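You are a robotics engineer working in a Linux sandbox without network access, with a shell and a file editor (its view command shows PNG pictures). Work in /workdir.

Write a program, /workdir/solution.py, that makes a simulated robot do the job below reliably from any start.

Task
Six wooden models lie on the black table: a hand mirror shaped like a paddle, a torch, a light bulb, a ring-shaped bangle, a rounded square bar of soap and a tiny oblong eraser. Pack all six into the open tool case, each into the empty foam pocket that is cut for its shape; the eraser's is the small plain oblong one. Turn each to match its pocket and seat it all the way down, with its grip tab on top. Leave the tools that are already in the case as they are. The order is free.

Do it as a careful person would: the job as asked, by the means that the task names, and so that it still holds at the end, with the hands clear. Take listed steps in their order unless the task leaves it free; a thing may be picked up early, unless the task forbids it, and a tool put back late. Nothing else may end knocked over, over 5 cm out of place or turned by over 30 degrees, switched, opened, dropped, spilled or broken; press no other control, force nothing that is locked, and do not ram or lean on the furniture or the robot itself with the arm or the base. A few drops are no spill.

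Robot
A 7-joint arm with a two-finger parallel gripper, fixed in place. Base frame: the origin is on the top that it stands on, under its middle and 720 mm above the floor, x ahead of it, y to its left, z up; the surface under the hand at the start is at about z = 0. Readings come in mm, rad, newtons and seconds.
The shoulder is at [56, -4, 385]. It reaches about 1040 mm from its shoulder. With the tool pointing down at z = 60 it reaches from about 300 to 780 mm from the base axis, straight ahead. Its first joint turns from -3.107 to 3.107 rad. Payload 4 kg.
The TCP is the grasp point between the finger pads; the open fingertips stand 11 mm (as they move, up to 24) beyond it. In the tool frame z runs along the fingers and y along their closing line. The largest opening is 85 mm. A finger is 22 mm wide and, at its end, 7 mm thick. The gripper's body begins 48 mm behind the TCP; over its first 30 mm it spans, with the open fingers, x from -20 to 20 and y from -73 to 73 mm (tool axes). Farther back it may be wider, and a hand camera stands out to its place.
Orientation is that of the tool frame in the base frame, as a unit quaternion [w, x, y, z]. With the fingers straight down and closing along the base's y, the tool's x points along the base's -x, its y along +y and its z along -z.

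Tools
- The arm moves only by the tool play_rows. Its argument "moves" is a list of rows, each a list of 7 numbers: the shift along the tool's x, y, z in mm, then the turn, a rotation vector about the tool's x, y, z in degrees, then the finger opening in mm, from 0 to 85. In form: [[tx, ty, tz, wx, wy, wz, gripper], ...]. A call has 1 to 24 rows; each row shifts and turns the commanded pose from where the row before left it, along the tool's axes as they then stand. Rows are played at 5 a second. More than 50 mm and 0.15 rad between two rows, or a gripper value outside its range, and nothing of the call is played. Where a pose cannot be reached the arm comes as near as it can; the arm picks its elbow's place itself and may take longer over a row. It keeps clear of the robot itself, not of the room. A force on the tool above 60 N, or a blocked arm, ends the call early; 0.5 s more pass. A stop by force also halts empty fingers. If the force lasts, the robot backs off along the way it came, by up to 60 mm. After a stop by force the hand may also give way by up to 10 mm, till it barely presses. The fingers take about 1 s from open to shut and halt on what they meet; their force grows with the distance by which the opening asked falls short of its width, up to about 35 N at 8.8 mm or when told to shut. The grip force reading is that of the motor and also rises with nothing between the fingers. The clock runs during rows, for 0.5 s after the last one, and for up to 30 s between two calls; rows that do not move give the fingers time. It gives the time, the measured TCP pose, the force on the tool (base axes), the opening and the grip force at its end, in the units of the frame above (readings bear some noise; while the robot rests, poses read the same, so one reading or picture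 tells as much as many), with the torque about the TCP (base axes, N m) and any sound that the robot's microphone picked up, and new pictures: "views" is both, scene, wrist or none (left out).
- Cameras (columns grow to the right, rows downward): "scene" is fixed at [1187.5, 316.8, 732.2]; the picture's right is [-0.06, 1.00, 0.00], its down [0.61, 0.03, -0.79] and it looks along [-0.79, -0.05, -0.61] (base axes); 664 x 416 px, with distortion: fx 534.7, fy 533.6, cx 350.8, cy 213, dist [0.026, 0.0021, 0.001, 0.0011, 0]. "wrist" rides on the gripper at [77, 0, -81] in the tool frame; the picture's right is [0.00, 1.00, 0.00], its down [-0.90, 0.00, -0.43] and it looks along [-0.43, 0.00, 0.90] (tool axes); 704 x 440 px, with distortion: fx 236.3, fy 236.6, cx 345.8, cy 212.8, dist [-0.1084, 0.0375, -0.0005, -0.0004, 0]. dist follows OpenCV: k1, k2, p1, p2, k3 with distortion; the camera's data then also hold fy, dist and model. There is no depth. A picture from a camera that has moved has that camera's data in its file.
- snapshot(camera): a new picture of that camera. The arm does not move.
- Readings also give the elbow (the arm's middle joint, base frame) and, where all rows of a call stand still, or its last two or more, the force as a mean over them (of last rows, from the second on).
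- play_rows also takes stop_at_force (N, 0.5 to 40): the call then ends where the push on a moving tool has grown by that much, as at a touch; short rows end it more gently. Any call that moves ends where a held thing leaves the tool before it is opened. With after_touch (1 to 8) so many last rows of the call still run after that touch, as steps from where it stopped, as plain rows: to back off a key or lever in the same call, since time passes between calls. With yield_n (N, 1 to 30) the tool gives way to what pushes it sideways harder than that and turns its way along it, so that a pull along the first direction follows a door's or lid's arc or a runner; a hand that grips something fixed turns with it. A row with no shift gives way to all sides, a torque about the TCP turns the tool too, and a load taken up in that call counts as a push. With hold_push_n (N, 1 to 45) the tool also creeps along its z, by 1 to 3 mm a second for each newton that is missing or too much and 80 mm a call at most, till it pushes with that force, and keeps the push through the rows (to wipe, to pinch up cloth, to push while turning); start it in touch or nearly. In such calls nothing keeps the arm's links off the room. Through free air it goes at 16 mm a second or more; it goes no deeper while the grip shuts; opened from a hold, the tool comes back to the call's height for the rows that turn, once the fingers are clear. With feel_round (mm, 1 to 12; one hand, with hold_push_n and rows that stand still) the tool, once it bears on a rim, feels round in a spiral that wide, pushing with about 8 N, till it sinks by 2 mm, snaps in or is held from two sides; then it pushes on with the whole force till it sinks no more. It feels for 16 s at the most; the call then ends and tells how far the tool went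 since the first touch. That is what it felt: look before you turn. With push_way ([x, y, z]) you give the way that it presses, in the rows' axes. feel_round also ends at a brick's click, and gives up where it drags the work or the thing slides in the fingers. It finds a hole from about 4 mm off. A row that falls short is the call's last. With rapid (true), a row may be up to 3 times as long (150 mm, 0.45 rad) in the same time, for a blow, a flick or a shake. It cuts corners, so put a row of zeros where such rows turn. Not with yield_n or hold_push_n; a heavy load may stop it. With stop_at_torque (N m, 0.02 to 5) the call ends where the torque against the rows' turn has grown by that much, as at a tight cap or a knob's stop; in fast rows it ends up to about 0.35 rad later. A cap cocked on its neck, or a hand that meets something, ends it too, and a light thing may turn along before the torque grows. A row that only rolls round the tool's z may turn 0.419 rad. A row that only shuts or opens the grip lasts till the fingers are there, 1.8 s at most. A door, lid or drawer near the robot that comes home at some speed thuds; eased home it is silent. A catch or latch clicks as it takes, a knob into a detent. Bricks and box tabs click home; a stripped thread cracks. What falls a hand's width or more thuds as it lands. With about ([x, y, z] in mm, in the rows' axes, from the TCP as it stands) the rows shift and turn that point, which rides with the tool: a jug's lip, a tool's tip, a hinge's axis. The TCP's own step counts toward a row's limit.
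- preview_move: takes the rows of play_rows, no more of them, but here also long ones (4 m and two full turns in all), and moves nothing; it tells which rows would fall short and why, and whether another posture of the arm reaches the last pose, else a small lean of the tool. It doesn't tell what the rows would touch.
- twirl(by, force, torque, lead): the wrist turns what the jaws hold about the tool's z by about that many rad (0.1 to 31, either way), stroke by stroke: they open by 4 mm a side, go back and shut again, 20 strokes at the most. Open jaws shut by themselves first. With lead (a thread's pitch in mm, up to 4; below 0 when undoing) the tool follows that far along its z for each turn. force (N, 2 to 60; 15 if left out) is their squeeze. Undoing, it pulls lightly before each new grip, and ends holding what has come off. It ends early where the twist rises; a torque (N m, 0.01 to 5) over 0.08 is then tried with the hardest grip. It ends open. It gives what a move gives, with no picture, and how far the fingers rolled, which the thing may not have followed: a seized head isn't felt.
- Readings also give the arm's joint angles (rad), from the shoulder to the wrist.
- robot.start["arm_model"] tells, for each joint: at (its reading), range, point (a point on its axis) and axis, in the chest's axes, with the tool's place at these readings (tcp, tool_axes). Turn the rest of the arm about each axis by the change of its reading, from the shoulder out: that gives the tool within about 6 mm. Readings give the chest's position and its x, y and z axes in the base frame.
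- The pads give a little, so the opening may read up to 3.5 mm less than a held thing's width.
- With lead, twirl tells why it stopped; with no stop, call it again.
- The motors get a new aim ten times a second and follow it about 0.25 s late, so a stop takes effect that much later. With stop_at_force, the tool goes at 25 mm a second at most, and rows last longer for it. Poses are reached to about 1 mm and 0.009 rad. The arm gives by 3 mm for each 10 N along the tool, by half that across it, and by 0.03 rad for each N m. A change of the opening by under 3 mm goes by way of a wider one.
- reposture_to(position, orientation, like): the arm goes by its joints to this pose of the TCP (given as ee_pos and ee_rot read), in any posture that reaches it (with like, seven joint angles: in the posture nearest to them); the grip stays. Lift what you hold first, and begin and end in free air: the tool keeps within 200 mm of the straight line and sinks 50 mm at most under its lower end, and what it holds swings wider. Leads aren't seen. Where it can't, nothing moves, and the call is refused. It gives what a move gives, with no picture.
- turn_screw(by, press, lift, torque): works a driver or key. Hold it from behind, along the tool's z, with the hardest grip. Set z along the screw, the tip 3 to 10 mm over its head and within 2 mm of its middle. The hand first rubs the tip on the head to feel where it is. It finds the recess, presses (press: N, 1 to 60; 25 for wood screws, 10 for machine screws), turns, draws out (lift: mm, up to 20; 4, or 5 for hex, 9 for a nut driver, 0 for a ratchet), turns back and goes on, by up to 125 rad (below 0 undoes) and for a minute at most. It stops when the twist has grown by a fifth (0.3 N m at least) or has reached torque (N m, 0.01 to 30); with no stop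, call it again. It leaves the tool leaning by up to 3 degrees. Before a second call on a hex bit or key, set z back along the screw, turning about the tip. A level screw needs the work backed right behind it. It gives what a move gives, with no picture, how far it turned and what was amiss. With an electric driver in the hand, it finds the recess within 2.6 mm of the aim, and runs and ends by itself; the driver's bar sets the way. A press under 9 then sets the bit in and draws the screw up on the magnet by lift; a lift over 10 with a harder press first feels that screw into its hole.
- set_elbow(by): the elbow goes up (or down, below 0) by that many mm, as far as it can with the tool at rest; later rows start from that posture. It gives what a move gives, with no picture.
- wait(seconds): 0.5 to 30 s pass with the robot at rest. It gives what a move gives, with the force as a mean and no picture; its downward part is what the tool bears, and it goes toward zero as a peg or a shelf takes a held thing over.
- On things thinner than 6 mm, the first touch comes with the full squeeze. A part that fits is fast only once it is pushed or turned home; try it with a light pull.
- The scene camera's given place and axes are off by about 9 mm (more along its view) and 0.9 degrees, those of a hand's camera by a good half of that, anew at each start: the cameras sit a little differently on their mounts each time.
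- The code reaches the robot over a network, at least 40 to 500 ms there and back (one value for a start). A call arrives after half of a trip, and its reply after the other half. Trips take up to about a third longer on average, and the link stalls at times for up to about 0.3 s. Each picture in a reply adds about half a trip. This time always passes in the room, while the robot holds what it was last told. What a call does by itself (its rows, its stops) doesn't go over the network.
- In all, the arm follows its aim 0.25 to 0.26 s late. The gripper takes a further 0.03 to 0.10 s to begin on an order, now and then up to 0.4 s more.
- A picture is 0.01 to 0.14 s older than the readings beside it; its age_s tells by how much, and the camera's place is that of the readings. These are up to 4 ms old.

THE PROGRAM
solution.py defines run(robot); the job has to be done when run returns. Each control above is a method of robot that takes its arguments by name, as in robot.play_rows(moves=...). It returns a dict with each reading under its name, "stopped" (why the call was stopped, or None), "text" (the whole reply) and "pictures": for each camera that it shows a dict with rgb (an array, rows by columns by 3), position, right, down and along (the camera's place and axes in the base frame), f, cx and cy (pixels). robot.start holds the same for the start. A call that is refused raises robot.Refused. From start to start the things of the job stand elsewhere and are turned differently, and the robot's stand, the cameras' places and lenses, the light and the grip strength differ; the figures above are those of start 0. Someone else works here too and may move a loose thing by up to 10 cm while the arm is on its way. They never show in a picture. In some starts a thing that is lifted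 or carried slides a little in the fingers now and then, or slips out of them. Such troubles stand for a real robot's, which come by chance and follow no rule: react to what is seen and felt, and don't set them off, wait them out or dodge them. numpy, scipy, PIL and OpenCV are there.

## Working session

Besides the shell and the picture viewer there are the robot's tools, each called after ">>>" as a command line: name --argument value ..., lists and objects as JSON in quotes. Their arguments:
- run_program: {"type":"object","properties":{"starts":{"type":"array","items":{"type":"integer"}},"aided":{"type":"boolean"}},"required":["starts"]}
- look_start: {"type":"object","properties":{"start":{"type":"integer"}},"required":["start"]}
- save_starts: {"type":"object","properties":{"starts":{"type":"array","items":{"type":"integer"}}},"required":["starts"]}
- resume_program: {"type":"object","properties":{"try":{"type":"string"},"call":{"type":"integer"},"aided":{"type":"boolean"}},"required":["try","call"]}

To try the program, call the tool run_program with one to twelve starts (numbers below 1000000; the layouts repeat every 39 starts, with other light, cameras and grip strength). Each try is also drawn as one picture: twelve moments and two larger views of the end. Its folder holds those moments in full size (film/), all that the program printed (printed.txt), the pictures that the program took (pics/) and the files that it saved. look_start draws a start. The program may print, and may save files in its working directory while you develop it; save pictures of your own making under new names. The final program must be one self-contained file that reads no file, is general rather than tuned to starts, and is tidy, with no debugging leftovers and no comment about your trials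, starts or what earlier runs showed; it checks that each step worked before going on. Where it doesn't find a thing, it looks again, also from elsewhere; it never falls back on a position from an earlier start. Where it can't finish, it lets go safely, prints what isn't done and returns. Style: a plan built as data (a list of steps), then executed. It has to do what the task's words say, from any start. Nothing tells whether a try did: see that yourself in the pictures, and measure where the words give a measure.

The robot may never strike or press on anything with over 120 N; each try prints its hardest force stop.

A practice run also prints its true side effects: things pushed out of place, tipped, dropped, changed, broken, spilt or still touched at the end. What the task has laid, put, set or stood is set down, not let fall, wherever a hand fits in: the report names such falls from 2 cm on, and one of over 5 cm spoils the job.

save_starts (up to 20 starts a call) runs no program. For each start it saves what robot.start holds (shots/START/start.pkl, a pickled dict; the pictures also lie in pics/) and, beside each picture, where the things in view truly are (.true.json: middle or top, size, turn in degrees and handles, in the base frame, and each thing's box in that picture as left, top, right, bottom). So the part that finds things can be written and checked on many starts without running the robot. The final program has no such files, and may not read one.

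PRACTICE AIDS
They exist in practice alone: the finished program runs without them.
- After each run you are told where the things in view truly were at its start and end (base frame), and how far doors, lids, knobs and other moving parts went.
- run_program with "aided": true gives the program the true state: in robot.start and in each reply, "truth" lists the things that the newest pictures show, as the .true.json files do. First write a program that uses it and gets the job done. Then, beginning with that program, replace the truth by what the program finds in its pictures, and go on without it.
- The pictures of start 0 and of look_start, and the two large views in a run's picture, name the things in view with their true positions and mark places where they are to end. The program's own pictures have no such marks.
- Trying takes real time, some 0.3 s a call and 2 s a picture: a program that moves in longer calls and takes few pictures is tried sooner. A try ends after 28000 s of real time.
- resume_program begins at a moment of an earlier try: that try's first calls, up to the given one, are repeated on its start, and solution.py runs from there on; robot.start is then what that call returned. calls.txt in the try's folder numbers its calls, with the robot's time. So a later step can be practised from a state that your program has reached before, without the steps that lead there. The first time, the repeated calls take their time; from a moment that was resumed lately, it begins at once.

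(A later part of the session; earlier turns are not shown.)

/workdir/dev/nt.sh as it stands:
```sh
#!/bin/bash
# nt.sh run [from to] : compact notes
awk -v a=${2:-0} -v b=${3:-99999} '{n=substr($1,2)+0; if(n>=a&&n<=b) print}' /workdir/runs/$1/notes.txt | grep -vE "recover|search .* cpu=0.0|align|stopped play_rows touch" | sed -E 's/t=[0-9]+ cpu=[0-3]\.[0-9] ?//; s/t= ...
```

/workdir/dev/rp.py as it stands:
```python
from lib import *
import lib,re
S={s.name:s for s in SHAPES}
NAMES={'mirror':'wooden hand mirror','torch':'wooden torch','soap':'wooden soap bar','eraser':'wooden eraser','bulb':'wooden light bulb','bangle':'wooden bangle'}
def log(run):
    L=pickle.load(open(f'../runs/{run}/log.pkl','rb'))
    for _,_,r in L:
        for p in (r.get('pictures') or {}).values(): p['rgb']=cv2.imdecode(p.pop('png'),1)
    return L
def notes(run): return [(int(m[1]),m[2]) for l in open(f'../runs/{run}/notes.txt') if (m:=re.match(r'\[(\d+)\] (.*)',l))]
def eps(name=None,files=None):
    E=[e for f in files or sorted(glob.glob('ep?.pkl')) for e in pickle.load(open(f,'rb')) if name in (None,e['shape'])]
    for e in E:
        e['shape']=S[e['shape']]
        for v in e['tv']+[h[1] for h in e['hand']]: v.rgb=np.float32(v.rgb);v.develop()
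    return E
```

>>> run_program --starts '[1170,1172,1173,1174,1175,1176,1178,1179,1181,1182,1183,1184]' --aided true

```text
start 1170: the program ran to its end; ended at 638 s after 277 calls; force stops 0; side effects: none; picture: runs/017_start1170/film.png
truly, at the start (base frame, mm): wooden hand mirror middle [505.0, 382.0, 18.0], turned 18.0 degrees; mirror pocket top [494.0, -97.0, 189.0], turned 0.0 degrees; wooden bangle middle [144.0, 363.0, 16.0], turned 130.0 degrees; bangle pocket top [486.0, -2.0, 191.0], turned 60.0 degrees; wooden eraser middle [319.0, 531.0, 16.0], turned 84.0 degrees; eraser pocket top [404.0, -47.0, 193.0], turned -90.0 degrees; wooden soap bar middle [381.0, 700.0, 20.0], turned -30.0 degrees; soap pocket top [580.0, -1.0, 185.0], turned -90.0 degrees; wooden light bulb middle [288.0, 346.0, 38.0], turned 133.0 degrees; bulb pocket top [571.0, 79.0, 165.0], turned -128.0 degrees; wooden torch middle [599.0, 609.0, 29.0], turned 18.0 degrees; torch pocket top [642.0, 156.0, 173.0], turned 180.0 degrees; near case latch middle [333.0, 276.0, 168.0], turned to 176.0 degrees (shut 0.0, open 176.0); wooden screwdriver middle [376.0, 155.0, 205.0], turned 180.0 degrees; large wooden spanner middle [388.0, 82.0, 211.0], turned 1.0 degrees
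truly, at the end (base frame, mm): wooden hand mirror middle [494.0, -98.0, 207.0], turned 0.0 degrees; mirror pocket top [494.0, -97.0, 189.0], turned 0.0 degrees; wooden bangle middle [485.0, -2.0, 207.0], turned 60.0 degrees; bangle pocket top [486.0, -2.0, 191.0], turned 60.0 degrees; wooden eraser middle [405.0, -47.0, 208.0], turned 90.0 degrees; eraser pocket top [404.0, -47.0, 193.0], turned -90.0 degrees; wooden soap bar middle [580.0, 1.0, 204.0], turned 180.0 degrees; soap pocket top [580.0, -1.0, 185.0], turned -90.0 degrees; wooden light bulb middle [572.0, 78.0, 203.0], turned -128.0 degrees; bulb pocket top [571.0, 79.0, 165.0], turned -128.0 degrees; wooden torch middle [642.0, 155.0, 201.0], turned -180.0 degrees; torch pocket top [642.0, 156.0, 173.0], turned 180.0 degrees; wooden screwdriver middle [376.0, 155.0, 205.0], turned 180.0 degrees; large wooden spanner middle [388.0, 82.0, 211.0], turned 1.0 degrees; near case latch middle [333.0, 276.0, 168.0], turned to 176.0 degrees (shut 0.0, open 176.0); far case latch middle [693.0, 276.0, 168.0], turned to 176.0 degrees (shut 0.0, open 176.0)
truly, parts that move: near case latch turns from 0 (shut) to 176 (open) degrees: 176 at the start, 176 to 176 on the way, 176 at the end; tool case lid turns from 0 (shut) to 94 (open) degrees: 93.9 at the start, 93.9 to 93.9 on the way, 93.9 at the end; far case latch turns from 0 (shut) to 176 (open) degrees: 176 at the start, 176 to 176 on the way, 176 at the end
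pack the bangle: it has been moved
pack the eraser: it slipped out of the fingers
All six models are in their pockets.

start 1172: the program ran to its end; ended at 610 s after 268 calls; force stops 0; side effects: none; picture: runs/017_start1172/film.png
truly, at the start (base frame, mm): wooden hand mirror middle [421.0, 265.0, 18.0], turned 123.0 degrees; mirror pocket top [736.0, -37.0, 189.0], turned 45.0 degrees; wooden bangle middle [268.0, -137.0, 16.0], turned -39.0 degrees; bangle pocket top [664.0, 24.0, 191.0], turned 105.0 degrees; wooden eraser middle [33.0, 392.0, 16.0], turned -70.0 degrees; eraser pocket top [637.0, -65.0, 193.0], turned -45.0 degrees; wooden soap bar middle [123.0, 440.0, 20.0], turned 122.0 degrees; soap pocket top [729.0, 92.0, 185.0], turned -45.0 degrees; wooden light bulb middle [18.0, 259.0, 38.0], turned 162.0 degrees; bulb pocket top [666.0, 142.0, 165.0], turned -83.0 degrees; wooden torch middle [296.0, 455.0, 29.0], turned 23.0 degrees; torch pocket top [662.0, 246.0, 173.0], turned -135.0 degrees; near case latch middle [358.0, 112.0, 168.0], turned to 176.0 degrees (shut 0.0, open 176.0); wooden screwdriver middle [474.0, 57.0, 205.0], turned -135.0 degrees; far case latch middle [613.0, 367.0, 168.0], turned to 176.0 degrees (shut 0.0, open 176.0)
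truly, at the end (base frame, mm): wooden hand mirror middle [736.0, -37.0, 207.0], turned 45.0 degrees; mirror pocket top [736.0, -37.0, 189.0], turned 45.0 degrees; wooden bangle middle [664.0, 24.0, 207.0], turned 105.0 degrees; bangle pocket top [664.0, 24.0, 191.0], turned 105.0 degrees; wooden eraser middle [637.0, -66.0, 208.0], turned 135.0 degrees; eraser pocket top [637.0, -65.0, 193.0], turned -45.0 degrees; wooden soap bar middle [730.0, 91.0, 204.0], turned 135.0 degrees; soap pocket top [729.0, 92.0, 185.0], turned -45.0 degrees; wooden light bulb middle [668.0, 142.0, 203.0], turned -84.0 degrees; bulb pocket top [666.0, 142.0, 165.0], turned -83.0 degrees; wooden torch middle [663.0, 247.0, 201.0], turned -135.0 degrees; torch pocket top [662.0, 246.0, 173.0], turned -135.0 degrees; wooden screwdriver middle [474.0, 57.0, 205.0], turned -135.0 degrees; near case latch middle [358.0, 112.0, 168.0], turned to 176.0 degrees (shut 0.0, open 176.0); large wooden spanner middle [534.0, 14.0, 211.0], turned 46.0 degrees; far case latch middle [613.0, 367.0, 168.0], turned to 176.0 degrees (shut 0.0, open 176.0)
truly, parts that move: near case latch turns from 0 (shut) to 176 (open) degrees: 176 at the start, 176 to 176 on the way, 176 at the end; far case latch turns from 0 (shut) to 176 (open) degrees: 176 at the start, 176 to 176 on the way, 176 at the end; red sunglasses left temple turns from 88 (shut) to 0 (open) degrees: -0 at the start, -0 to -0 on the way, -0 at the end; near stay arm turns from -4 (shut) to 175 (open) degrees: -0 at the start, -0 to -0 on the way, -0 at the end; near stay link turns from 0 (shut) to 178 (open) degrees: -0 at the start, -0 to -0 on the way, -0 at the end
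pack the bangle: the fingers shut to 0 mm instead of 7 mm
All six models are in their pockets.

start 1173: the program ran to its end; ended at 862 s after 366 calls; force stops 0; side effects: none; picture: runs/017_start1173/film.png
truly, at the start (base frame, mm): wooden hand mirror middle [708.0, 185.0, 18.0], turned -3.0 degrees; mirror pocket top [494.0, -247.0, 189.0], turned 0.0 degrees; wooden bangle middle [13.0, 456.0, 16.0], turned 170.0 degrees; bangle pocket top [486.0, -152.0, 191.0], turned 60.0 degrees; wooden eraser middle [177.0, 447.0, 16.0], turned -61.0 degrees; eraser pocket top [404.0, -197.0, 193.0], turned -90.0 degrees; wooden soap bar middle [341.0, 402.0, 20.0], turned -137.0 degrees; soap pocket top [580.0, -151.0, 185.0], turned -90.0 degrees; wooden light bulb middle [205.0, 336.0, 38.0], turned 97.0 degrees; bulb pocket top [571.0, -71.0, 165.0], turned -128.0 degrees; wooden torch middle [574.0, 373.0, 29.0], turned 168.0 degrees; torch pocket top [642.0, 6.0, 173.0], turned 180.0 degrees; near case latch middle [333.0, 126.0, 168.0], turned to 176.0 degrees (shut 0.0, open 176.0); wooden screwdriver middle [376.0, 5.0, 205.0], turned 180.0 degrees; far case latch middle [693.0, 126.0, 168.0], turned to 176.0 degrees (shut 0.0, open 176.0); large wooden spanner middle [388.0, -68.0, 211.0], turned 1.0 degrees
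truly, at the end (base frame, mm): wooden hand mirror middle [494.0, -246.0, 207.0], turned 0.0 degrees; mirror pocket top [494.0, -247.0, 189.0], turned 0.0 degrees; wooden bangle middle [487.0, -152.0, 207.0], turned 60.0 degrees; bangle pocket top [486.0, -152.0, 191.0], turned 60.0 degrees; wooden eraser middle [404.0, -197.0, 208.0], turned -90.0 degrees; eraser pocket top [404.0, -197.0, 193.0], turned -90.0 degrees; wooden soap bar middle [580.0, -150.0, 204.0], turned 90.0 degrees; soap pocket top [580.0, -151.0, 185.0], turned -90.0 degrees; wooden light bulb middle [572.0, -72.0, 203.0], turned -128.0 degrees; bulb pocket top [571.0, -71.0, 165.0], turned -128.0 degrees; wooden torch middle [642.0, 7.0, 201.0], turned -180.0 degrees; torch pocket top [642.0, 6.0, 173.0], turned 180.0 degrees; large wooden spanner middle [388.0, -68.0, 211.0], turned 1.0 degrees; wooden screwdriver middle [376.0, 5.0, 205.0], turned 180.0 degrees; wooden perfume bottle middle [306.0, -204.0, 209.0], turned 92.0 degrees; perfume bottle cap middle [306.0, -241.0, 197.0], turned 90.0 degrees
truly, parts that move: near case latch turns from 0 (shut) to 176 (open) degrees: 176 at the start, 176 to 176 on the way, 176 at the end; far case latch turns from 0 (shut) to 176 (open) degrees: 176 at the start, 176 to 176 on the way, 176 at the end; red sunglasses right temple turns from 88 (shut) to 0 (open) degrees: 0 at the start, 0 to 0 on the way, 0 at the end; far stay arm turns from -4 (shut) to 175 (open) degrees: -0 at the start, -0 to -0 on the way, -0 at the end
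pack the bangle: it slipped out of the fingers
All six models are in their pockets.

start 1174: the program ran to its end; ended at 693 s after 304 calls; force stops 0; side effects: none; picture: runs/017_start1174/film.png
truly, at the start (base frame, mm): wooden hand mirror middle [161.0, 322.0, 18.0], turned -1.0 degrees; mirror pocket top [306.0, 747.0, 189.0], turned -180.0 degrees; wooden bangle middle [474.0, 173.0, 16.0], turned -38.0 degrees; bangle pocket top [314.0, 652.0, 191.0], turned -120.0 degrees; wooden eraser middle [604.0, -46.0, 16.0], turned -176.0 degrees; eraser pocket top [396.0, 697.0, 193.0], turned 90.0 degrees; wooden soap bar middle [350.0, -100.0, 20.0], turned -74.0 degrees; soap pocket top [220.0, 651.0, 185.0], turned 90.0 degrees; wooden light bulb middle [464.0, 326.0, 38.0], turned -176.0 degrees; wooden torch middle [389.0, 32.0, 29.0], turned 6.0 degrees; torch pocket top [158.0, 494.0, 173.0], turned 0.0 degrees; near case latch middle [467.0, 374.0, 168.0], turned to 176.0 degrees (shut 0.0, open 176.0); wooden screwdriver middle [424.0, 495.0, 205.0], turned 0.0 degrees
truly, at the end (base frame, mm): wooden hand mirror middle [307.0, 747.0, 207.0], turned -180.0 degrees; mirror pocket top [306.0, 747.0, 189.0], turned -180.0 degrees; wooden bangle middle [314.0, 652.0, 207.0], turned -121.0 degrees; bangle pocket top [314.0, 652.0, 191.0], turned -120.0 degrees; wooden eraser middle [395.0, 697.0, 208.0], turned -90.0 degrees; eraser pocket top [396.0, 697.0, 193.0], turned 90.0 degrees; wooden soap bar middle [220.0, 651.0, 204.0], turned 180.0 degrees; soap pocket top [220.0, 651.0, 185.0], turned 90.0 degrees; wooden light bulb middle [227.0, 572.0, 203.0], turned 52.0 degrees; wooden torch middle [160.0, 494.0,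 201.0], turned 0.0 degrees; torch pocket top [158.0, 494.0, 173.0], turned 0.0 degrees; far case latch middle [107.0, 374.0, 168.0], turned to 176.0 degrees (shut 0.0, open 176.0); wooden screwdriver middle [424.0, 495.0, 205.0], turned 0.0 degrees; sunglasses middle [-159.0, 300.0, 329.0], turned 88.0 degrees; near case latch middle [467.0, 374.0, 168.0], turned to 176.0 degrees (shut 0.0, open 176.0); large wooden spanner middle [412.0, 568.0, 211.0], turned -179.0 degrees
truly, parts that move: near case latch turns from 0 (shut) to 176 (open) degrees: 176 at the start, 176 to 176 on the way, 176 at the end; far case latch turns from 0 (shut) to 176 (open) degrees: 176 at the start, 176 to 176 on the way, 176 at the end; far stay arm turns from -4 (shut) to 175 (open) degrees: -0 at the start, -0 to -0 on the way, -0 at the end; near stay arm turns from -4 (shut) to 175 (open) degrees: -0 at the start, -0 to -0 on the way, -0 at the end
All six models are in their pockets.

start 1175: the program ran to its end; ended at 1009 s after 465 calls; force stops 0; side effects: none; picture: runs/017_start1175/film.png
truly, at the start (base frame, mm): wooden hand mirror middle [547.0, 228.0, 18.0], turned -125.0 degrees; mirror pocket top [877.0, -178.0, 189.0], turned 45.0 degrees; wooden bangle middle [363.0, -266.0, 16.0], turned -32.0 degrees; bangle pocket top [805.0, -117.0, 191.0], turned 105.0 degrees; wooden eraser middle [429.0, 57.0, 16.0], turned -88.0 degrees; eraser pocket top [778.0, -206.0, 193.0], turned -45.0 degrees; wooden soap bar middle [268.0, 306.0, 20.0], turned 131.0 degrees; soap pocket top [870.0, -49.0, 185.0], turned -45.0 degrees; wooden light bulb middle [302.0, -24.0, 38.0], turned -99.0 degrees; wooden torch middle [371.0, 399.0,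 29.0], turned 145.0 degrees; torch pocket top [803.0, 105.0, 173.0], turned -135.0 degrees; near stay arm middle [659.0, -393.0, 262.0], turned to -0.0 degrees (shut -4.0, open 175.0); near stay link middle [748.0, -477.0, 357.0], turned to -0.0 degrees (shut 0.0, open 178.0); wooden perfume bottle middle [714.0, -280.0, 209.0], turned 137.0 degrees; perfume bottle cap middle [741.0, -307.0, 197.0], turned 135.0 degrees; large wooden spanner middle [676.0, -127.0, 211.0], turned 46.0 degrees
truly, at the end (base frame, mm): wooden hand mirror middle [877.0, -179.0, 207.0], turned 45.0 degrees; mirror pocket top [877.0, -178.0, 189.0], turned 45.0 degrees; wooden bangle middle [804.0, -117.0, 207.0], turned 105.0 degrees; bangle pocket top [805.0, -117.0, 191.0], turned 105.0 degrees; wooden eraser middle [778.0, -207.0, 208.0], turned -45.0 degrees; eraser pocket top [778.0, -206.0, 193.0], turned -45.0 degrees; wooden soap bar middle [870.0, -50.0, 204.0], turned 45.0 degrees; soap pocket top [870.0, -49.0, 185.0], turned -45.0 degrees; wooden light bulb middle [809.0, 1.0, 203.0], turned -83.0 degrees; bulb pocket top [807.0, 1.0, 165.0], turned -83.0 degrees; wooden torch middle [803.0, 105.0, 201.0], turned -135.0 degrees; torch pocket top [803.0, 105.0, 173.0], turned -135.0 degrees; wooden screwdriver middle [616.0, -84.0, 205.0], turned -135.0 degrees; near case latch middle [500.0, -29.0, 168.0], turned to 176.0 degrees (shut 0.0, open 176.0); large wooden spanner middle [676.0, -127.0, 211.0], turned 46.0 degrees; wooden perfume bottle middle [714.0, -280.0, 209.0], turned 137.0 degrees
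truly, parts that move: near stay arm turns from -4 (shut) to 175 (open) degrees: -0 at the start, -0 to -0 on the way, -0 at the end; near stay link turns from 0 (shut) to 178 (open) degrees: -0 at the start, -0 to -0 on the way, -0 at the end; near case latch turns from 0 (shut) to 176 (open) degrees: 176 at the start, 176 to 176 on the way, 176 at the end; far case latch turns from 0 (shut) to 176 (open) degrees: 176 at the start, 176 to 176 on the way, 176 at the end; tool case lid turns from 0 (shut) to 94 (open) degrees: 93.9 at the start, 93.9 to 93.9 on the way, 93.9 at the end; far stay link turns from 0 (shut) to 178 (open) degrees: -0 at the start, -0 to -0 on the way, -0 at the end
pack the torch: it slipped out of the fingers
pack the torch: the fingers shut to 0 mm instead of 50 mm
pack the torch: the fingers shut to 0 mm instead of 50 mm
pack the torch: it slipped out of the fingers
pack the bangle: it slipped out of the fingers
All six models are in their pockets.

start 1176: the program ran to its end; ended at 948 s after 380 calls; force stops 0; side effects: none; picture: runs/017_start1176/film.png
truly, at the start (base frame, mm): wooden hand mirror middle [443.0, 461.0, 18.0], turned 177.0 degrees; mirror pocket top [494.0, -147.0, 189.0], turned 0.0 degrees; wooden bangle middle [122.0, 460.0, 16.0], turned -103.0 degrees; bangle pocket top [486.0, -52.0, 191.0], turned 60.0 degrees; wooden eraser middle [165.0, 359.0, 16.0], turned 64.0 degrees; eraser pocket top [404.0, -97.0, 193.0], turned -90.0 degrees; wooden soap bar middle [538.0, 576.0, 20.0], turned 70.0 degrees; soap pocket top [580.0, -51.0, 185.0], turned -90.0 degrees; wooden light bulb middle [230.0, 569.0, 38.0], turned 21.0 degrees; bulb pocket top [571.0, 29.0, 165.0], turned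 -128.0 degrees; wooden torch middle [680.0, 597.0, 29.0], turned 57.0 degrees; torch pocket top [642.0, 106.0, 173.0], turned 180.0 degrees; large wooden spanner middle [388.0, 32.0, 211.0], turned 1.0 degrees; wooden screwdriver middle [376.0, 105.0, 205.0], turned 180.0 degrees; wooden perfume bottle middle [307.0, -104.0, 209.0], turned 92.0 degrees; near stay arm middle [188.0, -144.0, 262.0], turned to -0.0 degrees (shut -4.0, open 175.0)
truly, at the end (base frame, mm): wooden hand mirror middle [492.0, -146.0, 207.0], turned 0.0 degrees; mirror pocket top [494.0, -147.0, 189.0], turned 0.0 degrees; wooden bangle middle [485.0, -52.0, 207.0], turned 61.0 degrees; bangle pocket top [486.0, -52.0, 191.0], turned 60.0 degrees; wooden eraser middle [404.0, -97.0, 208.0], turned -90.0 degrees; eraser pocket top [404.0, -97.0, 193.0], turned -90.0 degrees; wooden soap bar middle [580.0, -51.0, 204.0], turned 180.0 degrees; soap pocket top [580.0, -51.0, 185.0], turned -90.0 degrees; wooden light bulb middle [572.0, 27.0, 203.0], turned -128.0 degrees; bulb pocket top [571.0, 29.0, 165.0], turned -128.0 degrees; wooden torch middle [643.0, 107.0, 201.0], turned -180.0 degrees; torch pocket top [642.0, 106.0, 173.0], turned 180.0 degrees; wooden screwdriver middle [376.0, 105.0, 205.0], turned 180.0 degrees; large wooden spanner middle [388.0, 32.0, 211.0], turned 1.0 degrees; near case latch middle [333.0, 226.0, 168.0], turned to 176.0 degrees (shut 0.0, open 176.0); far case latch middle [693.0, 226.0, 168.0], turned to 176.0 degrees (shut 0.0, open 176.0)
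truly, parts that move: near stay arm turns from -4 (shut) to 175 (open) degrees: -0 at the start, -0 to -0 on the way, -0 at the end; near case latch turns from 0 (shut) to 176 (open) degrees: 176 at the start, 176 to 176 on the way, 176 at the end; far case latch turns from 0 (shut) to 176 (open) degrees: 176 at the start, 176 to 176 on the way, 176 at the end; tool case lid turns from 0 (shut) to 94 (open) degrees: 93.9 at the start, 93.9 to 93.9 on the way, 93.9 at the end; near stay link turns from 0 (shut) to 178 (open) degrees: -0 at the start, -0 to -0 on the way, -0 at the end
pack the soap: it slipped out of the fingers
pack the soap: it slipped out of the fingers
pack the eraser: it slipped out of the fingers
pack the eraser: it slipped out of the fingers
All six models are in their pockets.

start 1178: the program ran to its end; ended at 849 s after 361 calls; force stops 0; side effects: none; picture: runs/017_start1178/film.png
truly, at the start (base frame, mm): wooden hand mirror middle [659.0, 367.0, 18.0], turned -67.0 degrees; mirror pocket top [877.0, -179.0, 189.0], turned 45.0 degrees; wooden bangle middle [138.0, -269.0, 16.0], turned 46.0 degrees; bangle pocket top [805.0, -117.0, 191.0], turned 105.0 degrees; wooden eraser middle [235.0, 248.0, 16.0], turned -145.0 degrees; eraser pocket top [778.0, -207.0, 193.0], turned -45.0 degrees; wooden soap bar middle [346.0, -54.0, 20.0], turned -165.0 degrees; soap pocket top [870.0, -50.0, 185.0], turned -45.0 degrees; wooden light bulb middle [429.0, 2.0, 38.0], turned -45.0 degrees; bulb pocket top [807.0, 0.0, 165.0], turned -83.0 degrees; wooden torch middle [298.0, 477.0, 29.0], turned -92.0 degrees; torch pocket top [803.0, 104.0, 173.0], turned -135.0 degrees; near case latch middle [500.0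, -29.0, 168.0], turned to 176.0 degrees (shut 0.0, open 176.0); far case latch middle [755.0, 226.0, 168.0], turned to 176.0 degrees (shut 0.0, open 176.0)
truly, at the end (base frame, mm): wooden hand mirror middle [877.0, -178.0, 207.0], turned 45.0 degrees; mirror pocket top [877.0, -179.0, 189.0], turned 45.0 degrees; wooden bangle middle [804.0, -118.0, 207.0], turned 106.0 degrees; bangle pocket top [805.0, -117.0, 191.0], turned 105.0 degrees; wooden eraser middle [778.0, -208.0, 208.0], turned -45.0 degrees; eraser pocket top [778.0, -207.0, 193.0], turned -45.0 degrees; wooden soap bar middle [871.0, -51.0, 204.0], turned -45.0 degrees; soap pocket top [870.0, -50.0, 185.0], turned -45.0 degrees; wooden light bulb middle [809.0, 2.0, 203.0], turned -83.0 degrees; bulb pocket top [807.0, 0.0, 165.0], turned -83.0 degrees; wooden torch middle [804.0, 105.0, 201.0], turned -135.0 degrees; torch pocket top [803.0, 104.0, 173.0], turned -135.0 degrees; wooden screwdriver middle [616.0, -84.0, 205.0], turned -135.0 degrees; near case latch middle [500.0, -29.0, 168.0], turned to 176.0 degrees (shut 0.0, open 176.0); large wooden spanner middle [676.0, -128.0, 211.0], turned 46.0 degrees; wooden perfume bottle middle [714.0, -281.0, 209.0], turned 137.0 degrees
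truly, parts that move: near case latch turns from 0 (shut) to 176 (open) degrees: 176 at the start, 176 to 176 on the way, 176 at the end; far case latch turns from 0 (shut) to 176 (open) degrees: 176 at the start, 176 to 176 on the way, 176 at the end; near stay arm turns from -4 (shut) to 175 (open) degrees: -0 at the start, -0 to -0 on the way, -0 at the end; red sunglasses right temple turns from 88 (shut) to 0 (open) degrees: 0 at the start, 0 to 0 on the way, 0 at the end; red sunglasses left temple turns from 88 (shut) to 0 (open) degrees: -0 at the start, -0 to -0 on the way, -0 at the end; near stay link turns from 0 (shut) to 178 (open) degrees: -0 at the start, -0 to -0 on the way, -0 at the end
pack the mirror: it has been moved
All six models are in their pockets.

start 1179: the program ran to its end; ended at 765 s after 291 calls; force stops 0; side effects: none; picture: runs/017_start1179/film.png
truly, at the start (base frame, mm): wooden hand mirror middle [475.0, -142.0, 18.0], turned 143.0 degrees; mirror pocket top [494.0, -546.0, 189.0], turned 0.0 degrees; wooden bangle middle [116.0, -292.0, 16.0], turned 92.0 degrees; bangle pocket top [486.0, -452.0, 191.0], turned 60.0 degrees; wooden eraser middle [184.0, 285.0, 16.0], turned 72.0 degrees; eraser pocket top [404.0, -497.0, 193.0], turned -90.0 degrees; wooden soap bar middle [363.0, 182.0, 20.0], turned -37.0 degrees; soap pocket top [580.0, -451.0, 185.0], turned -90.0 degrees; wooden light bulb middle [285.0, -83.0, 38.0], turned 102.0 degrees; wooden torch middle [619.0, 143.0, 29.0], turned 70.0 degrees; torch pocket top [642.0, -294.0, 173.0], turned 180.0 degrees; near stay arm middle [188.0, -544.0, 262.0], turned to -0.0 degrees (shut -4.0, open 175.0); large wooden spanner middle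 [388.0, -368.0, 211.0], turned 1.0 degrees; wooden perfume bottle middle [307.0, -504.0, 209.0], turned 92.0 degrees; near stay link middle [192.0, -666.0, 357.0], turned to -0.0 degrees (shut 0.0, open 178.0); wooden screwdriver middle [376.0, -295.0, 205.0], turned 180.0 degrees
truly, at the end (base frame, mm): wooden hand mirror middle [495.0, -547.0, 207.0], turned 1.0 degrees; mirror pocket top [494.0, -546.0, 189.0], turned 0.0 degrees; wooden bangle middle [486.0, -452.0, 207.0], turned 60.0 degrees; bangle pocket top [486.0, -452.0, 191.0], turned 60.0 degrees; wooden eraser middle [404.0, -497.0, 208.0], turned -90.0 degrees; eraser pocket top [404.0, -497.0, 193.0], turned -90.0 degrees; wooden soap bar middle [580.0, -451.0, 204.0], turned -180.0 degrees; soap pocket top [580.0, -451.0, 185.0], turned -90.0 degrees; wooden light bulb middle [573.0, -372.0, 203.0], turned -128.0 degrees; bulb pocket top [571.0, -371.0, 165.0], turned -128.0 degrees; wooden torch middle [642.0, -295.0, 201.0], turned 180.0 degrees; torch pocket top [642.0, -294.0, 173.0], turned 180.0 degrees; wooden screwdriver middle [376.0, -295.0, 205.0], turned 180.0 degrees; near case latch middle [333.0, -174.0, 168.0], turned to 176.0 degrees (shut 0.0, open 176.0); far case latch middle [693.0, -174.0, 168.0], turned to 176.0 degrees (shut 0.0, open 176.0); large wooden spanner middle [388.0, -368.0, 211.0], turned 1.0 degrees
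truly, parts that move: near stay arm turns from -4 (shut) to 175 (open) degrees: -0 at the start, -0 to -0 on the way, -0 at the end; near stay link turns from 0 (shut) to 178 (open) degrees: -0 at the start, -0 to -0 on the way, -0 at the end; near case latch turns from 0 (shut) to 176 (open) degrees: 176 at the start, 176 to 176 on the way, 176 at the end; far case latch turns from 0 (shut) to 176 (open) degrees: 176 at the start, 176 to 176 on the way, 176 at the end; red sunglasses left temple turns from 88 (shut) to 0 (open) degrees: -0 at the start, -0 to -0 on the way, -0 at the end; red sunglasses right temple turns from 88 (shut) to 0 (open) degrees: 0 at the start, 0 to 0 on the way, 0 at the end; far stay arm turns from -4 (shut) to 175 (open) degrees: -0 at the start, -0 to -0 on the way, -0 at the end; tool case lid turns from 0 (shut) to 94 (open) degrees: 93.9 at the start, 93.9 to 93.9 on the way, 93.9 at the end
pack the mirror: it has been moved
All six models are in their pockets.

start 1181: the program ran to its end; ended at 810 s after 331 calls; force stops 0; side effects: none; picture: runs/017_start1181/film.png
truly, at the start (base frame, mm): wooden hand mirror middle [222.0, 315.0, 18.0], turned -43.0 degrees; mirror pocket top [306.0, 746.0, 189.0], turned 180.0 degrees; wooden bangle middle [798.0, 309.0, 16.0], turned -20.0 degrees; bangle pocket top [314.0, 652.0, 191.0], turned -120.0 degrees; wooden eraser middle [500.0, 338.0, 16.0], turned -91.0 degrees; eraser pocket top [396.0, 697.0, 193.0], turned 90.0 degrees; wooden soap bar middle [521.0, 134.0, 20.0], turned -87.0 degrees; soap pocket top [220.0, 651.0, 185.0], turned 90.0 degrees; wooden light bulb middle [564.0, 26.0, 38.0], turned -21.0 degrees; bulb pocket top [229.0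, 571.0, 165.0], turned 52.0 degrees; wooden torch middle [384.0, -99.0, 29.0], turned -75.0 degrees; torch pocket top [158.0, 494.0, 173.0], turned 0.0 degrees; near case latch middle [467.0, 374.0, 168.0], turned to 176.0 degrees (shut 0.0, open 176.0); wooden screwdriver middle [424.0, 495.0, 205.0], turned 0.0 degrees
truly, at the end (base frame, mm): wooden hand mirror middle [306.0, 747.0, 207.0], turned -180.0 degrees; mirror pocket top [306.0, 746.0, 189.0], turned 180.0 degrees; wooden bangle middle [314.0, 652.0, 207.0], turned -120.0 degrees; bangle pocket top [314.0, 652.0, 191.0], turned -120.0 degrees; wooden eraser middle [396.0, 696.0, 208.0], turned -90.0 degrees; eraser pocket top [396.0, 697.0, 193.0], turned 90.0 degrees; wooden soap bar middle [220.0, 650.0, 204.0], turned 90.0 degrees; soap pocket top [220.0, 651.0, 185.0], turned 90.0 degrees; wooden light bulb middle [228.0, 572.0, 203.0], turned 52.0 degrees; bulb pocket top [229.0, 571.0, 165.0], turned 52.0 degrees; wooden torch middle [159.0, 493.0, 201.0], turned 0.0 degrees; torch pocket top [158.0, 494.0, 173.0], turned 0.0 degrees; wooden screwdriver middle [424.0, 495.0, 205.0], turned 0.0 degrees; large wooden spanner middle [412.0, 568.0, 211.0], turned -179.0 degrees; near case latch middle [467.0, 374.0, 168.0], turned to 176.0 degrees (shut 0.0, open 176.0); far case latch middle [107.0, 374.0, 168.0], turned to 176.0 degrees (shut 0.0, open 176.0)
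truly, parts that move: near case latch turns from 0 (shut) to 176 (open) degrees: 176 at the start, 176 to 176 on the way, 176 at the end; far case latch turns from 0 (shut) to 176 (open) degrees: 176 at the start, 176 to 176 on the way, 176 at the end; far stay arm turns from -4 (shut) to 175 (open) degrees: -0 at the start, -0 to -0 on the way, -0 at the end; near stay arm turns from -4 (shut) to 175 (open) degrees: -0 at the start, -0 to -0 on the way, -0 at the end; tool case lid turns from 0 (shut) to 94 (open) degrees: 93.9 at the start, 93.9 to 93.9 on the way, 93.9 at the end; near stay link turns from 0 (shut) to 178 (open) degrees: -0 at the start, -0 to -0 on the way, -0 at the end
pack the mirror: it slipped out of the fingers
pack the mirror: it slipped out of the fingers
All six models are in their pockets.

start 1182: the program ran to its end; ended at 890 s after 398 calls; force stops 0; side effects: none; picture: runs/017_start1182/film.png
truly, at the start (base frame, mm): wooden hand mirror middle [626.0, 340.0, 18.0], turned 109.0 degrees; mirror pocket top [494.0, -47.0, 189.0], turned 0.0 degrees; wooden bangle middle [269.0, 661.0, 16.0], turned -127.0 degrees; bangle pocket top [486.0, 48.0, 191.0], turned 60.0 degrees; wooden eraser middle [171.0, 796.0, 16.0], turned -157.0 degrees; eraser pocket top [404.0, 3.0, 193.0], turned -90.0 degrees; wooden soap bar middle [388.0, 761.0, 20.0], turned -100.0 degrees; soap pocket top [580.0, 49.0, 185.0], turned -90.0 degrees; wooden light bulb middle [274.0, 543.0, 38.0], turned 100.0 degrees; bulb pocket top [571.0, 129.0, 165.0], turned -128.0 degrees; wooden torch middle [519.0, 632.0, 29.0], turned -55.0 degrees; torch pocket top [642.0, 206.0, 173.0], turned 180.0 degrees; large wooden spanner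 middle [388.0, 132.0, 211.0], turned 1.0 degrees; wooden perfume bottle middle [307.0, -4.0, 209.0], turned 92.0 degrees; perfume bottle cap middle [307.0, -41.0, 197.0], turned 90.0 degrees; wooden screwdriver middle [376.0, 205.0, 205.0], turned 180.0 degrees
truly, at the end (base frame, mm): wooden hand mirror middle [494.0, -46.0, 207.0], turned 0.0 degrees; mirror pocket top [494.0, -47.0, 189.0], turned 0.0 degrees; wooden bangle middle [486.0, 48.0, 207.0], turned 60.0 degrees; bangle pocket top [486.0, 48.0, 191.0], turned 60.0 degrees; wooden eraser middle [403.0, 3.0, 208.0], turned -90.0 degrees; eraser pocket top [404.0, 3.0, 193.0], turned -90.0 degrees; wooden soap bar middle [580.0, 50.0, 204.0], turned 90.0 degrees; soap pocket top [580.0, 49.0, 185.0], turned -90.0 degrees; wooden light bulb middle [571.0, 130.0, 203.0], turned -127.0 degrees; bulb pocket top [571.0, 129.0, 165.0], turned -128.0 degrees; wooden torch middle [641.0, 206.0, 201.0], turned 180.0 degrees; torch pocket top [642.0, 206.0, 173.0], turned 180.0 degrees; large wooden spanner middle [388.0, 132.0, 211.0], turned 1.0 degrees; wooden screwdriver middle [376.0, 205.0, 205.0], turned 180.0 degrees; wooden perfume bottle middle [307.0, -4.0, 209.0], turned 92.0 degrees; perfume bottle cap middle [307.0, -41.0, 197.0], turned 90.0 degrees
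truly, parts that move: tool case lid turns from 0 (shut) to 94 (open) degrees: 93.9 at the start, 93.9 to 93.9 on the way, 93.9 at the end; far case latch turns from 0 (shut) to 176 (open) degrees: 176 at the start, 176 to 176 on the way, 176 at the end; near case latch turns from 0 (shut) to 176 (open) degrees: 176 at the start, 176 to 176 on the way, 176 at the end
pack the bulb: it slipped out of the fingers
pack the mirror: it slipped out of the fingers
pack the mirror: it slipped out of the fingers
pack the mirror: it slipped out of the fingers
pack the mirror: it slipped out of the fingers
pack the soap: it has been moved
pack the bangle: it slipped out of the fingers
pack the eraser: it slipped out of the fingers
All six models are in their pockets.

start 1183: the program ran to its end; ended at 567 s after 271 calls; force stops 0; side effects: none; picture: runs/017_start1183/film.png
truly, at the start (base frame, mm): wooden hand mirror middle [667.0, 348.0, 18.0], turned -45.0 degrees; mirror pocket top [494.0, -96.0, 189.0], turned 0.0 degrees; wooden bangle middle [18.0, 467.0, 16.0], turned 146.0 degrees; bangle pocket top [486.0, -2.0, 191.0], turned 60.0 degrees; wooden eraser middle [273.0, 470.0, 16.0], turned 164.0 degrees; eraser pocket top [404.0, -47.0, 193.0], turned -90.0 degrees; wooden soap bar middle [334.0, 609.0, 20.0], turned -89.0 degrees; soap pocket top [580.0, -1.0, 185.0], turned -90.0 degrees; wooden light bulb middle [292.0, 396.0, 38.0], turned 9.0 degrees; bulb pocket top [571.0, 79.0, 165.0], turned -128.0 degrees; wooden torch middle [677.0, 662.0, 29.0], turned -118.0 degrees; torch pocket top [642.0, 156.0, 173.0], turned 180.0 degrees; near case latch middle [333.0, 276.0, 168.0], turned to 176.0 degrees (shut 0.0, open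 176.0); wooden screwdriver middle [376.0, 155.0, 205.0], turned 180.0 degrees; large wooden spanner middle [388.0, 82.0, 211.0], turned 1.0 degrees
truly, at the end (base frame, mm): wooden hand mirror middle [494.0, -97.0, 207.0], turned 0.0 degrees; mirror pocket top [494.0, -96.0, 189.0], turned 0.0 degrees; wooden bangle middle [486.0, -3.0, 207.0], turned 60.0 degrees; bangle pocket top [486.0, -2.0, 191.0], turned 60.0 degrees; wooden eraser middle [405.0, -46.0, 208.0], turned 90.0 degrees; eraser pocket top [404.0, -47.0, 193.0], turned -90.0 degrees; wooden soap bar middle [579.0, -1.0, 204.0], turned 180.0 degrees; soap pocket top [580.0, -1.0, 185.0], turned -90.0 degrees; wooden light bulb middle [573.0, 78.0, 203.0], turned -128.0 degrees; bulb pocket top [571.0, 79.0, 165.0], turned -128.0 degrees; wooden torch middle [643.0, 156.0, 201.0], turned -180.0 degrees; torch pocket top [642.0, 156.0, 173.0], turned 180.0 degrees; wooden screwdriver middle [376.0, 155.0, 205.0], turned 180.0 degrees; large wooden spanner middle [388.0, 82.0, 211.0], turned 1.0 degrees; near case latch middle [333.0, 276.0, 168.0], turned to 176.0 degrees (shut 0.0, open 176.0); far case latch middle [693.0, 276.0, 168.0], turned to 176.0 degrees (shut 0.0, open 176.0)
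truly, parts that move: near case latch turns from 0 (shut) to 176 (open) degrees: 176 at the start, 176 to 176 on the way, 176 at the end; far case latch turns from 0 (shut) to 176 (open) degrees: 176 at the start, 176 to 176 on the way, 176 at the end; tool case lid turns from 0 (shut) to 94 (open) degrees: 93.9 at the start, 93.9 to 93.9 on the way, 93.9 at the end; near stay arm turns from -4 (shut) to 175 (open) degrees: -0 at the start, -0 to -0 on the way, -0 at the end
All six models are in their pockets.

start 1184: the program ran to its end; ended at 812 s after 317 calls; force stops 0; side effects: none; picture: runs/017_start1184/film.png
truly, at the start (base frame, mm): wooden hand mirror middle [489.0, 206.0, 18.0], turned -130.0 degrees; mirror pocket top [494.0, -247.0, 189.0], turned 0.0 degrees; wooden bangle middle [72.0, 267.0, 16.0], turned -72.0 degrees; bangle pocket top [486.0, -152.0, 191.0], turned 60.0 degrees; wooden eraser middle [202.0, 524.0, 16.0], turned -82.0 degrees; eraser pocket top [404.0, -197.0, 193.0], turned -90.0 degrees; wooden soap bar middle [258.0, 332.0, 20.0], turned -5.0 degrees; soap pocket top [580.0, -151.0, 185.0], turned -90.0 degrees; wooden light bulb middle [300.0, 197.0, 38.0], turned -52.0 degrees; bulb pocket top [571.0, -71.0, 165.0], turned -128.0 degrees; wooden torch middle [435.0, 510.0, 29.0], turned 166.0 degrees; torch pocket top [642.0, 6.0, 173.0], turned 180.0 degrees; wooden screwdriver middle [376.0, 5.0, 205.0], turned 180.0 degrees; large wooden spanner middle [388.0, -68.0, 211.0], turned 1.0 degrees; near case latch middle [333.0, 126.0, 168.0], turned to 176.0 degrees (shut 0.0, open 176.0); tool case middle [513.0, -127.0, 135.0], turned -90.0 degrees
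truly, at the end (base frame, mm): wooden hand mirror middle [493.0, -247.0, 207.0], turned 0.0 degrees; mirror pocket top [494.0, -247.0, 189.0], turned 0.0 degrees; wooden bangle middle [485.0, -150.0, 207.0], turned 61.0 degrees; bangle pocket top [486.0, -152.0, 191.0], turned 60.0 degrees; wooden eraser middle [403.0, -196.0, 208.0], turned 90.0 degrees; eraser pocket top [404.0, -197.0, 193.0], turned -90.0 degrees; wooden soap bar middle [580.0, -152.0, 204.0], turned -90.0 degrees; soap pocket top [580.0, -151.0, 185.0], turned -90.0 degrees; wooden light bulb middle [571.0, -73.0, 203.0], turned -128.0 degrees; bulb pocket top [571.0, -71.0, 165.0], turned -128.0 degrees; wooden torch middle [643.0, 6.0, 201.0], turned 180.0 degrees; torch pocket top [642.0, 6.0, 173.0], turned 180.0 degrees; large wooden spanner middle [388.0, -68.0, 211.0], turned 1.0 degrees; wooden screwdriver middle [376.0, 5.0, 205.0], turned 180.0 degrees; wooden perfume bottle middle [306.0, -204.0, 209.0], turned 92.0 degrees; perfume bottle cap middle [306.0, -241.0, 197.0], turned 90.0 degrees
truly, parts that move: near case latch turns from 0 (shut) to 176 (open) degrees: 176 at the start, 176 to 176 on the way, 176 at the end; tool case lid turns from 0 (shut) to 94 (open) degrees: 93.9 at the start, 93.9 to 93.9 on the way, 93.9 at the end; far case latch turns from 0 (shut) to 176 (open) degrees: 176 at the start, 176 to 176 on the way, 176 at the end; near stay arm turns from -4 (shut) to 175 (open) degrees: -0 at the start, -0 to -0 on the way, -0 at the end
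pack the torch: it slipped out of the fingers
pack the torch: it slipped out of the fingers
pack the eraser: it slipped out of the fingers
All six models are in their pockets.
```

```bash
cd /workdir/dev; python an.py 017; cat sl.py; python sl.py 017; ./nt.sh 017_start1175 60 230 | grep -v "^\[[0-9]*\] ml"
```

```text
017_start1170 180:SETB approach it has been moved | 230:SLIP
017_start1172 180:SETB grasp the fingers shut to 0 mm ins
017_start1173 102:stage mirror w7 l30 >0 | 211:SLIP | 239:lies 164 | 239:stage bangle w8 l30 >164 | 269:lies 164 | 269:stage bangle w12 l55 >52 | 280:meas bangle err [-0.9, 7.1, 0.9] 164/164 | 286:meas bangle err [-1.3, 2.5, 4.8] 51/52 | 288:meas bangle err [-1.6, 2.0, 5.0] 52/52
017_start1174 39:stage bulb w26 l35 >0 | 136:stage mirror w7 l35 >0 | R300
017_start1175 36:stage bulb w8 l35 >0 | 107:SLIP | 123:lies 117 | 123:stage torch w50 l89 >20 | 132:SETB grasp the fingers shut to 0 mm ins | 145:lies 117 | 145:stage torch w50 l89 >20 | 152:SETB grasp the fingers shut to 0 mm ins | 168:lies 117 | 168:stage torch w50 l-81 >20 | 185:SLIP | 200:lies 117 | 200:stage torch w50 l74 >0 | 207:appr torch err [-0.5, 0.4, 1.6] 110/117 | 211:meas torch err [0.1, 0.4, 1.1] 109/116 | 215:meas torch err [-0.4, -0.8, -0.5] 0/7 | 217:meas torch err [-0.1, -0.6, -0.3] 0/7 | 264:stage mirror w7 l-5 >0 | 357:stage bangle w7 l-0 >0 | 372:SLIP
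017_start1176 70:stage torch w7 l30 >0 | 174:SLIP | 191:lies 122 | 191:stage soap w62 l55 >63 | 207:SLIP | 224:lies 90 | 224:stage soap w62 l-75 >29 | 240:meas soap err [-4.5, -0.4, -0.5] 25/30 | 242:meas soap err [-4.9, -0.2, -0.4] 29/33 | 330:SLIP
017_start1178 40:stage bulb w8 l-25 >0 | 135:stage mirror w7 l5 >0 | 168:SETB approach it has been moved | R232 | 255:stage bangle w7 l15 >0 | R334 | 339:meas eraser err [-0.7, -0.1, 4.6] 0/2 | 341:meas eraser err [-0.3, 0.2, 4.4] 0/2
017_start1179 110:stage mirror w44 l-15 >0 | 142:SETB approach it has been moved
017_start1181 101:stage mirror w7 l25 >0 | 139:SLIP | 226:stage bangle w7 l25 >0
017_start1182 58:SLIP | 104:stage mirror w7 l-20 >0 | 117:SLIP | 147:SLIP | 175:SLIP | 194:SLIP | 249:SETB approach it has been moved | 298:SLIP
017_start1183 R32 | R34 | R35 | R37 | 77:stage torch w7 l45 >0 | 86:meas torch err [0.3, 0.2, -4.6] 0/1 | 92:meas torch err [0.6, -0.1, -4.0] 0/0
017_start1184 51:meas bulb err [1.0, 0.6, 4.5] 0/1 | 53:meas bulb err [0.8, 0.8, 4.6] 0/1 | 78:SLIP | 100:SLIP | 264:SLIP
"""where real slips happened and how the thing came to lie"""
from rp import *
import sys
for d in sorted(x for a in sys.argv[1:] for x in glob.glob(f'../runs/{a}*')):
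    run=d[8:];L=pickle.load(open(d+'/log.pkl','rb'));N=notes(run)
    t=next(x for _,_,r in L for x in r.get('truth') or [] if x['name']=='mirror pocket');C=inverse(flat_pose(*t['top'][:2],np.radians(t['yaw']))@flat_pose(6,96.8,0))
    for i,t in N:
        if t.startswith('grasp'): g=i;n=t.split()[1]
        if 'held thing left' in t:
            r=L[i][2];e=next((x for _,_,r2 in L[i+2:] for x in r2.get('truth') or [] if r2.get('pictures') and x['name']==NAMES[n]),None)
            print(run,n,'at',apply(C,r['ee_pos']).round(),'->',e and (apply(C,e['centre']).round(),e['tilt']))
017_start1170 eraser at [-178.  530.   87.] -> (array([-182.,  531.,   16.]), 0)
017_start1173 bangle at [ 14. 110. 331.] -> (array([-50., 394.,   7.]), 164)
017_start1175 torch at [ 81. 601. 176.] -> (array([116., 600.,  18.]), 117)
017_start1175 torch at [138. 614. 110.] -> (array([171., 587.,  18.]), 117)
017_start1175 bangle at [ 11. 407. 365.] -> (array([104., 623.,  16.]), 0)
017_start1176 soap at [146. 423. 239.] -> (array([166., 479.,  26.]), 122)
017_start1176 soap at [-47. 410.  89.] -> (array([-204.,  386.,   31.]), 90)
017_start1176 eraser at [-337.  409.   82.] -> (array([-335.,  409.,   16.]), 0)
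017_start1181 mirror at [ 14. 402.  60.] -> (array([ 44., 384.,  18.]), 0)
017_start1182 bulb at [ 74.  83. 273.] -> (array([ 71.,  80., 203.]), 2)
017_start1182 mirror at [ 48. 440.  92.] -> (array([ 80., 395.,  18.]), 0)
017_start1182 mirror at [140. 348. 341.] -> (array([-11., 316.,  18.]), 0)
017_start1182 mirror at [ 28. 360.  92.] -> (array([-12., 343.,  18.]), 0)
017_start1182 mirror at [ 24. 352.  92.] -> (array([-13., 341.,  18.]), 0)
017_start1182 bangle at [-113.  495.  214.] -> (array([-206.,  589.,   16.]), 0)
017_start1184 torch at [-52. 658. 107.] -> (array([-66., 660.,  29.]), 0)
017_start1184 torch at [119. 446. 254.] -> (array([-21., 623.,  29.]), 0)
017_start1184 eraser at [ 12. 202. 298.] -> (array([-20., 414.,  16.]), 0)
[66] inspect bulb [0.3 0.3 0.1] yaw 0.3 tilt 2.8/2 true [531 450 38] z [-1 78]
[66] grip bulb w=26 lean=25 goal=[71 79 165] tilt=0 
[73] approach bulb [0.4 0.3 0] yaw 0.2 tilt 2.8/2 true [531 450 38] z [-1 78]
[75] grasp bulb (25.9 36.9 [0 0.6 0.4])
[86] lower  ([-1.6 0.4 -0 0.3 0.2 0.1] [0.7 0.1 -0.1])
[93] confirm bulb ('[-0.7 0.1 0.1] yaw 0.3 tilt 2.3/2 true [809 1 203] z [163 242]' 'seat' [-1.3 -0.4 -0.2 -2.1 1 0.3] 0.75)
[99] inspect torch [-0.2 -0.1 -0.8] yaw -0.4 tilt 0.4/0 true [371 399 29] z [0 58]
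[99] grip torch w=7 lean=-25 goal=[142 156 173] tilt=0 
[102] approach torch [-0.2 -0 -1.3] yaw -0.6 tilt 0.4/0 true [371 399 29] z [0 58]
[104] grasp torch (6.8 36.7 [-0.2 0.3 0.1])
[107] stopped reposture_to the held thing left the tool; the commanded pose is now the measured one F [0.1 0.1 0.5] gap 0
[114] search torch 
[123] inspect torch [-0.3 -1 1.6] yaw 0.5 tilt 113.7/117 true [471 401 18] z [-27 64]
[123] grip torch w=50 lean=89 goal=[127 622 0] tilt=20 
[129] approach torch [-0.3 -0.8 1.4] yaw 0.5 tilt 113.6/117 true [471 401 18] z [-27 64]
[132] SETBACK grasp the fingers shut to 0 mm instead of 50 mm
[145] inspect torch [-0.8 -0.3 1.8] yaw 0.4 tilt 116.7/117 true [456 374 18] z [-27 64]
[145] grip torch w=50 lean=89 goal=[127 622 0] tilt=20 
[149] approach torch [-0.8 -0.3 1.4] yaw 0.4 tilt 115.2/117 true [456 374 18] z [-27 64]
[152] SETBACK grasp the fingers shut to 0 mm instead of 50 mm
[168] inspect torch [-1.3 -0.7 1.7] yaw 0.3 tilt 115/117 true [449 374 18] z [-27 64]
[168] grip torch w=50 lean=-81 goal=[127 622 0] tilt=20 
[177] approach torch [-1.2 -0.6 1.5] yaw 0.4 tilt 113.8/117 true [449 374 18] z [-27 64]
[179] grasp torch (49.8 36.4 [0.8 -0.5 2])
[185] stopped reposture_to the held thing left the tool; the commanded pose is now the measured one F [-0.2 0.3 -0.6] gap 0
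[193] search torch 
[200] inspect torch [-0.8 0.5 1.3] yaw -0.7 tilt 114.4/117 true [519 431 18] z [-27 64]
[200] grip torch w=50 lean=74 goal=[107 653 -0] tilt=0 
[207] approach torch [-0.5 0.4 1.6] yaw -0.8 tilt 109.5/117 true [519 431 18] z [-27 64]
[209] grasp torch (49.5 36.3 [-0.1 0.2 -0.3])
[220] lower  ([0.7 0.6 -0.5 0 0 -0] [0.6 -0.3 1.1])
[222] confirm torch ('[0.3 0.4 -9.5] yaw -0 tilt 0/7 true [427 431 38] z [6 70]' 'seat' [0.7 0.6 -0.5 0 0 -0] 0.07)
[230] inspect torch [-0.6 -0.7 -1] yaw -0.6 tilt 0.8/0 true [428 429 29] z [0 58]
[230] grip torch w=7 lean=-25 goal=[142 156 173] tilt=0 
```

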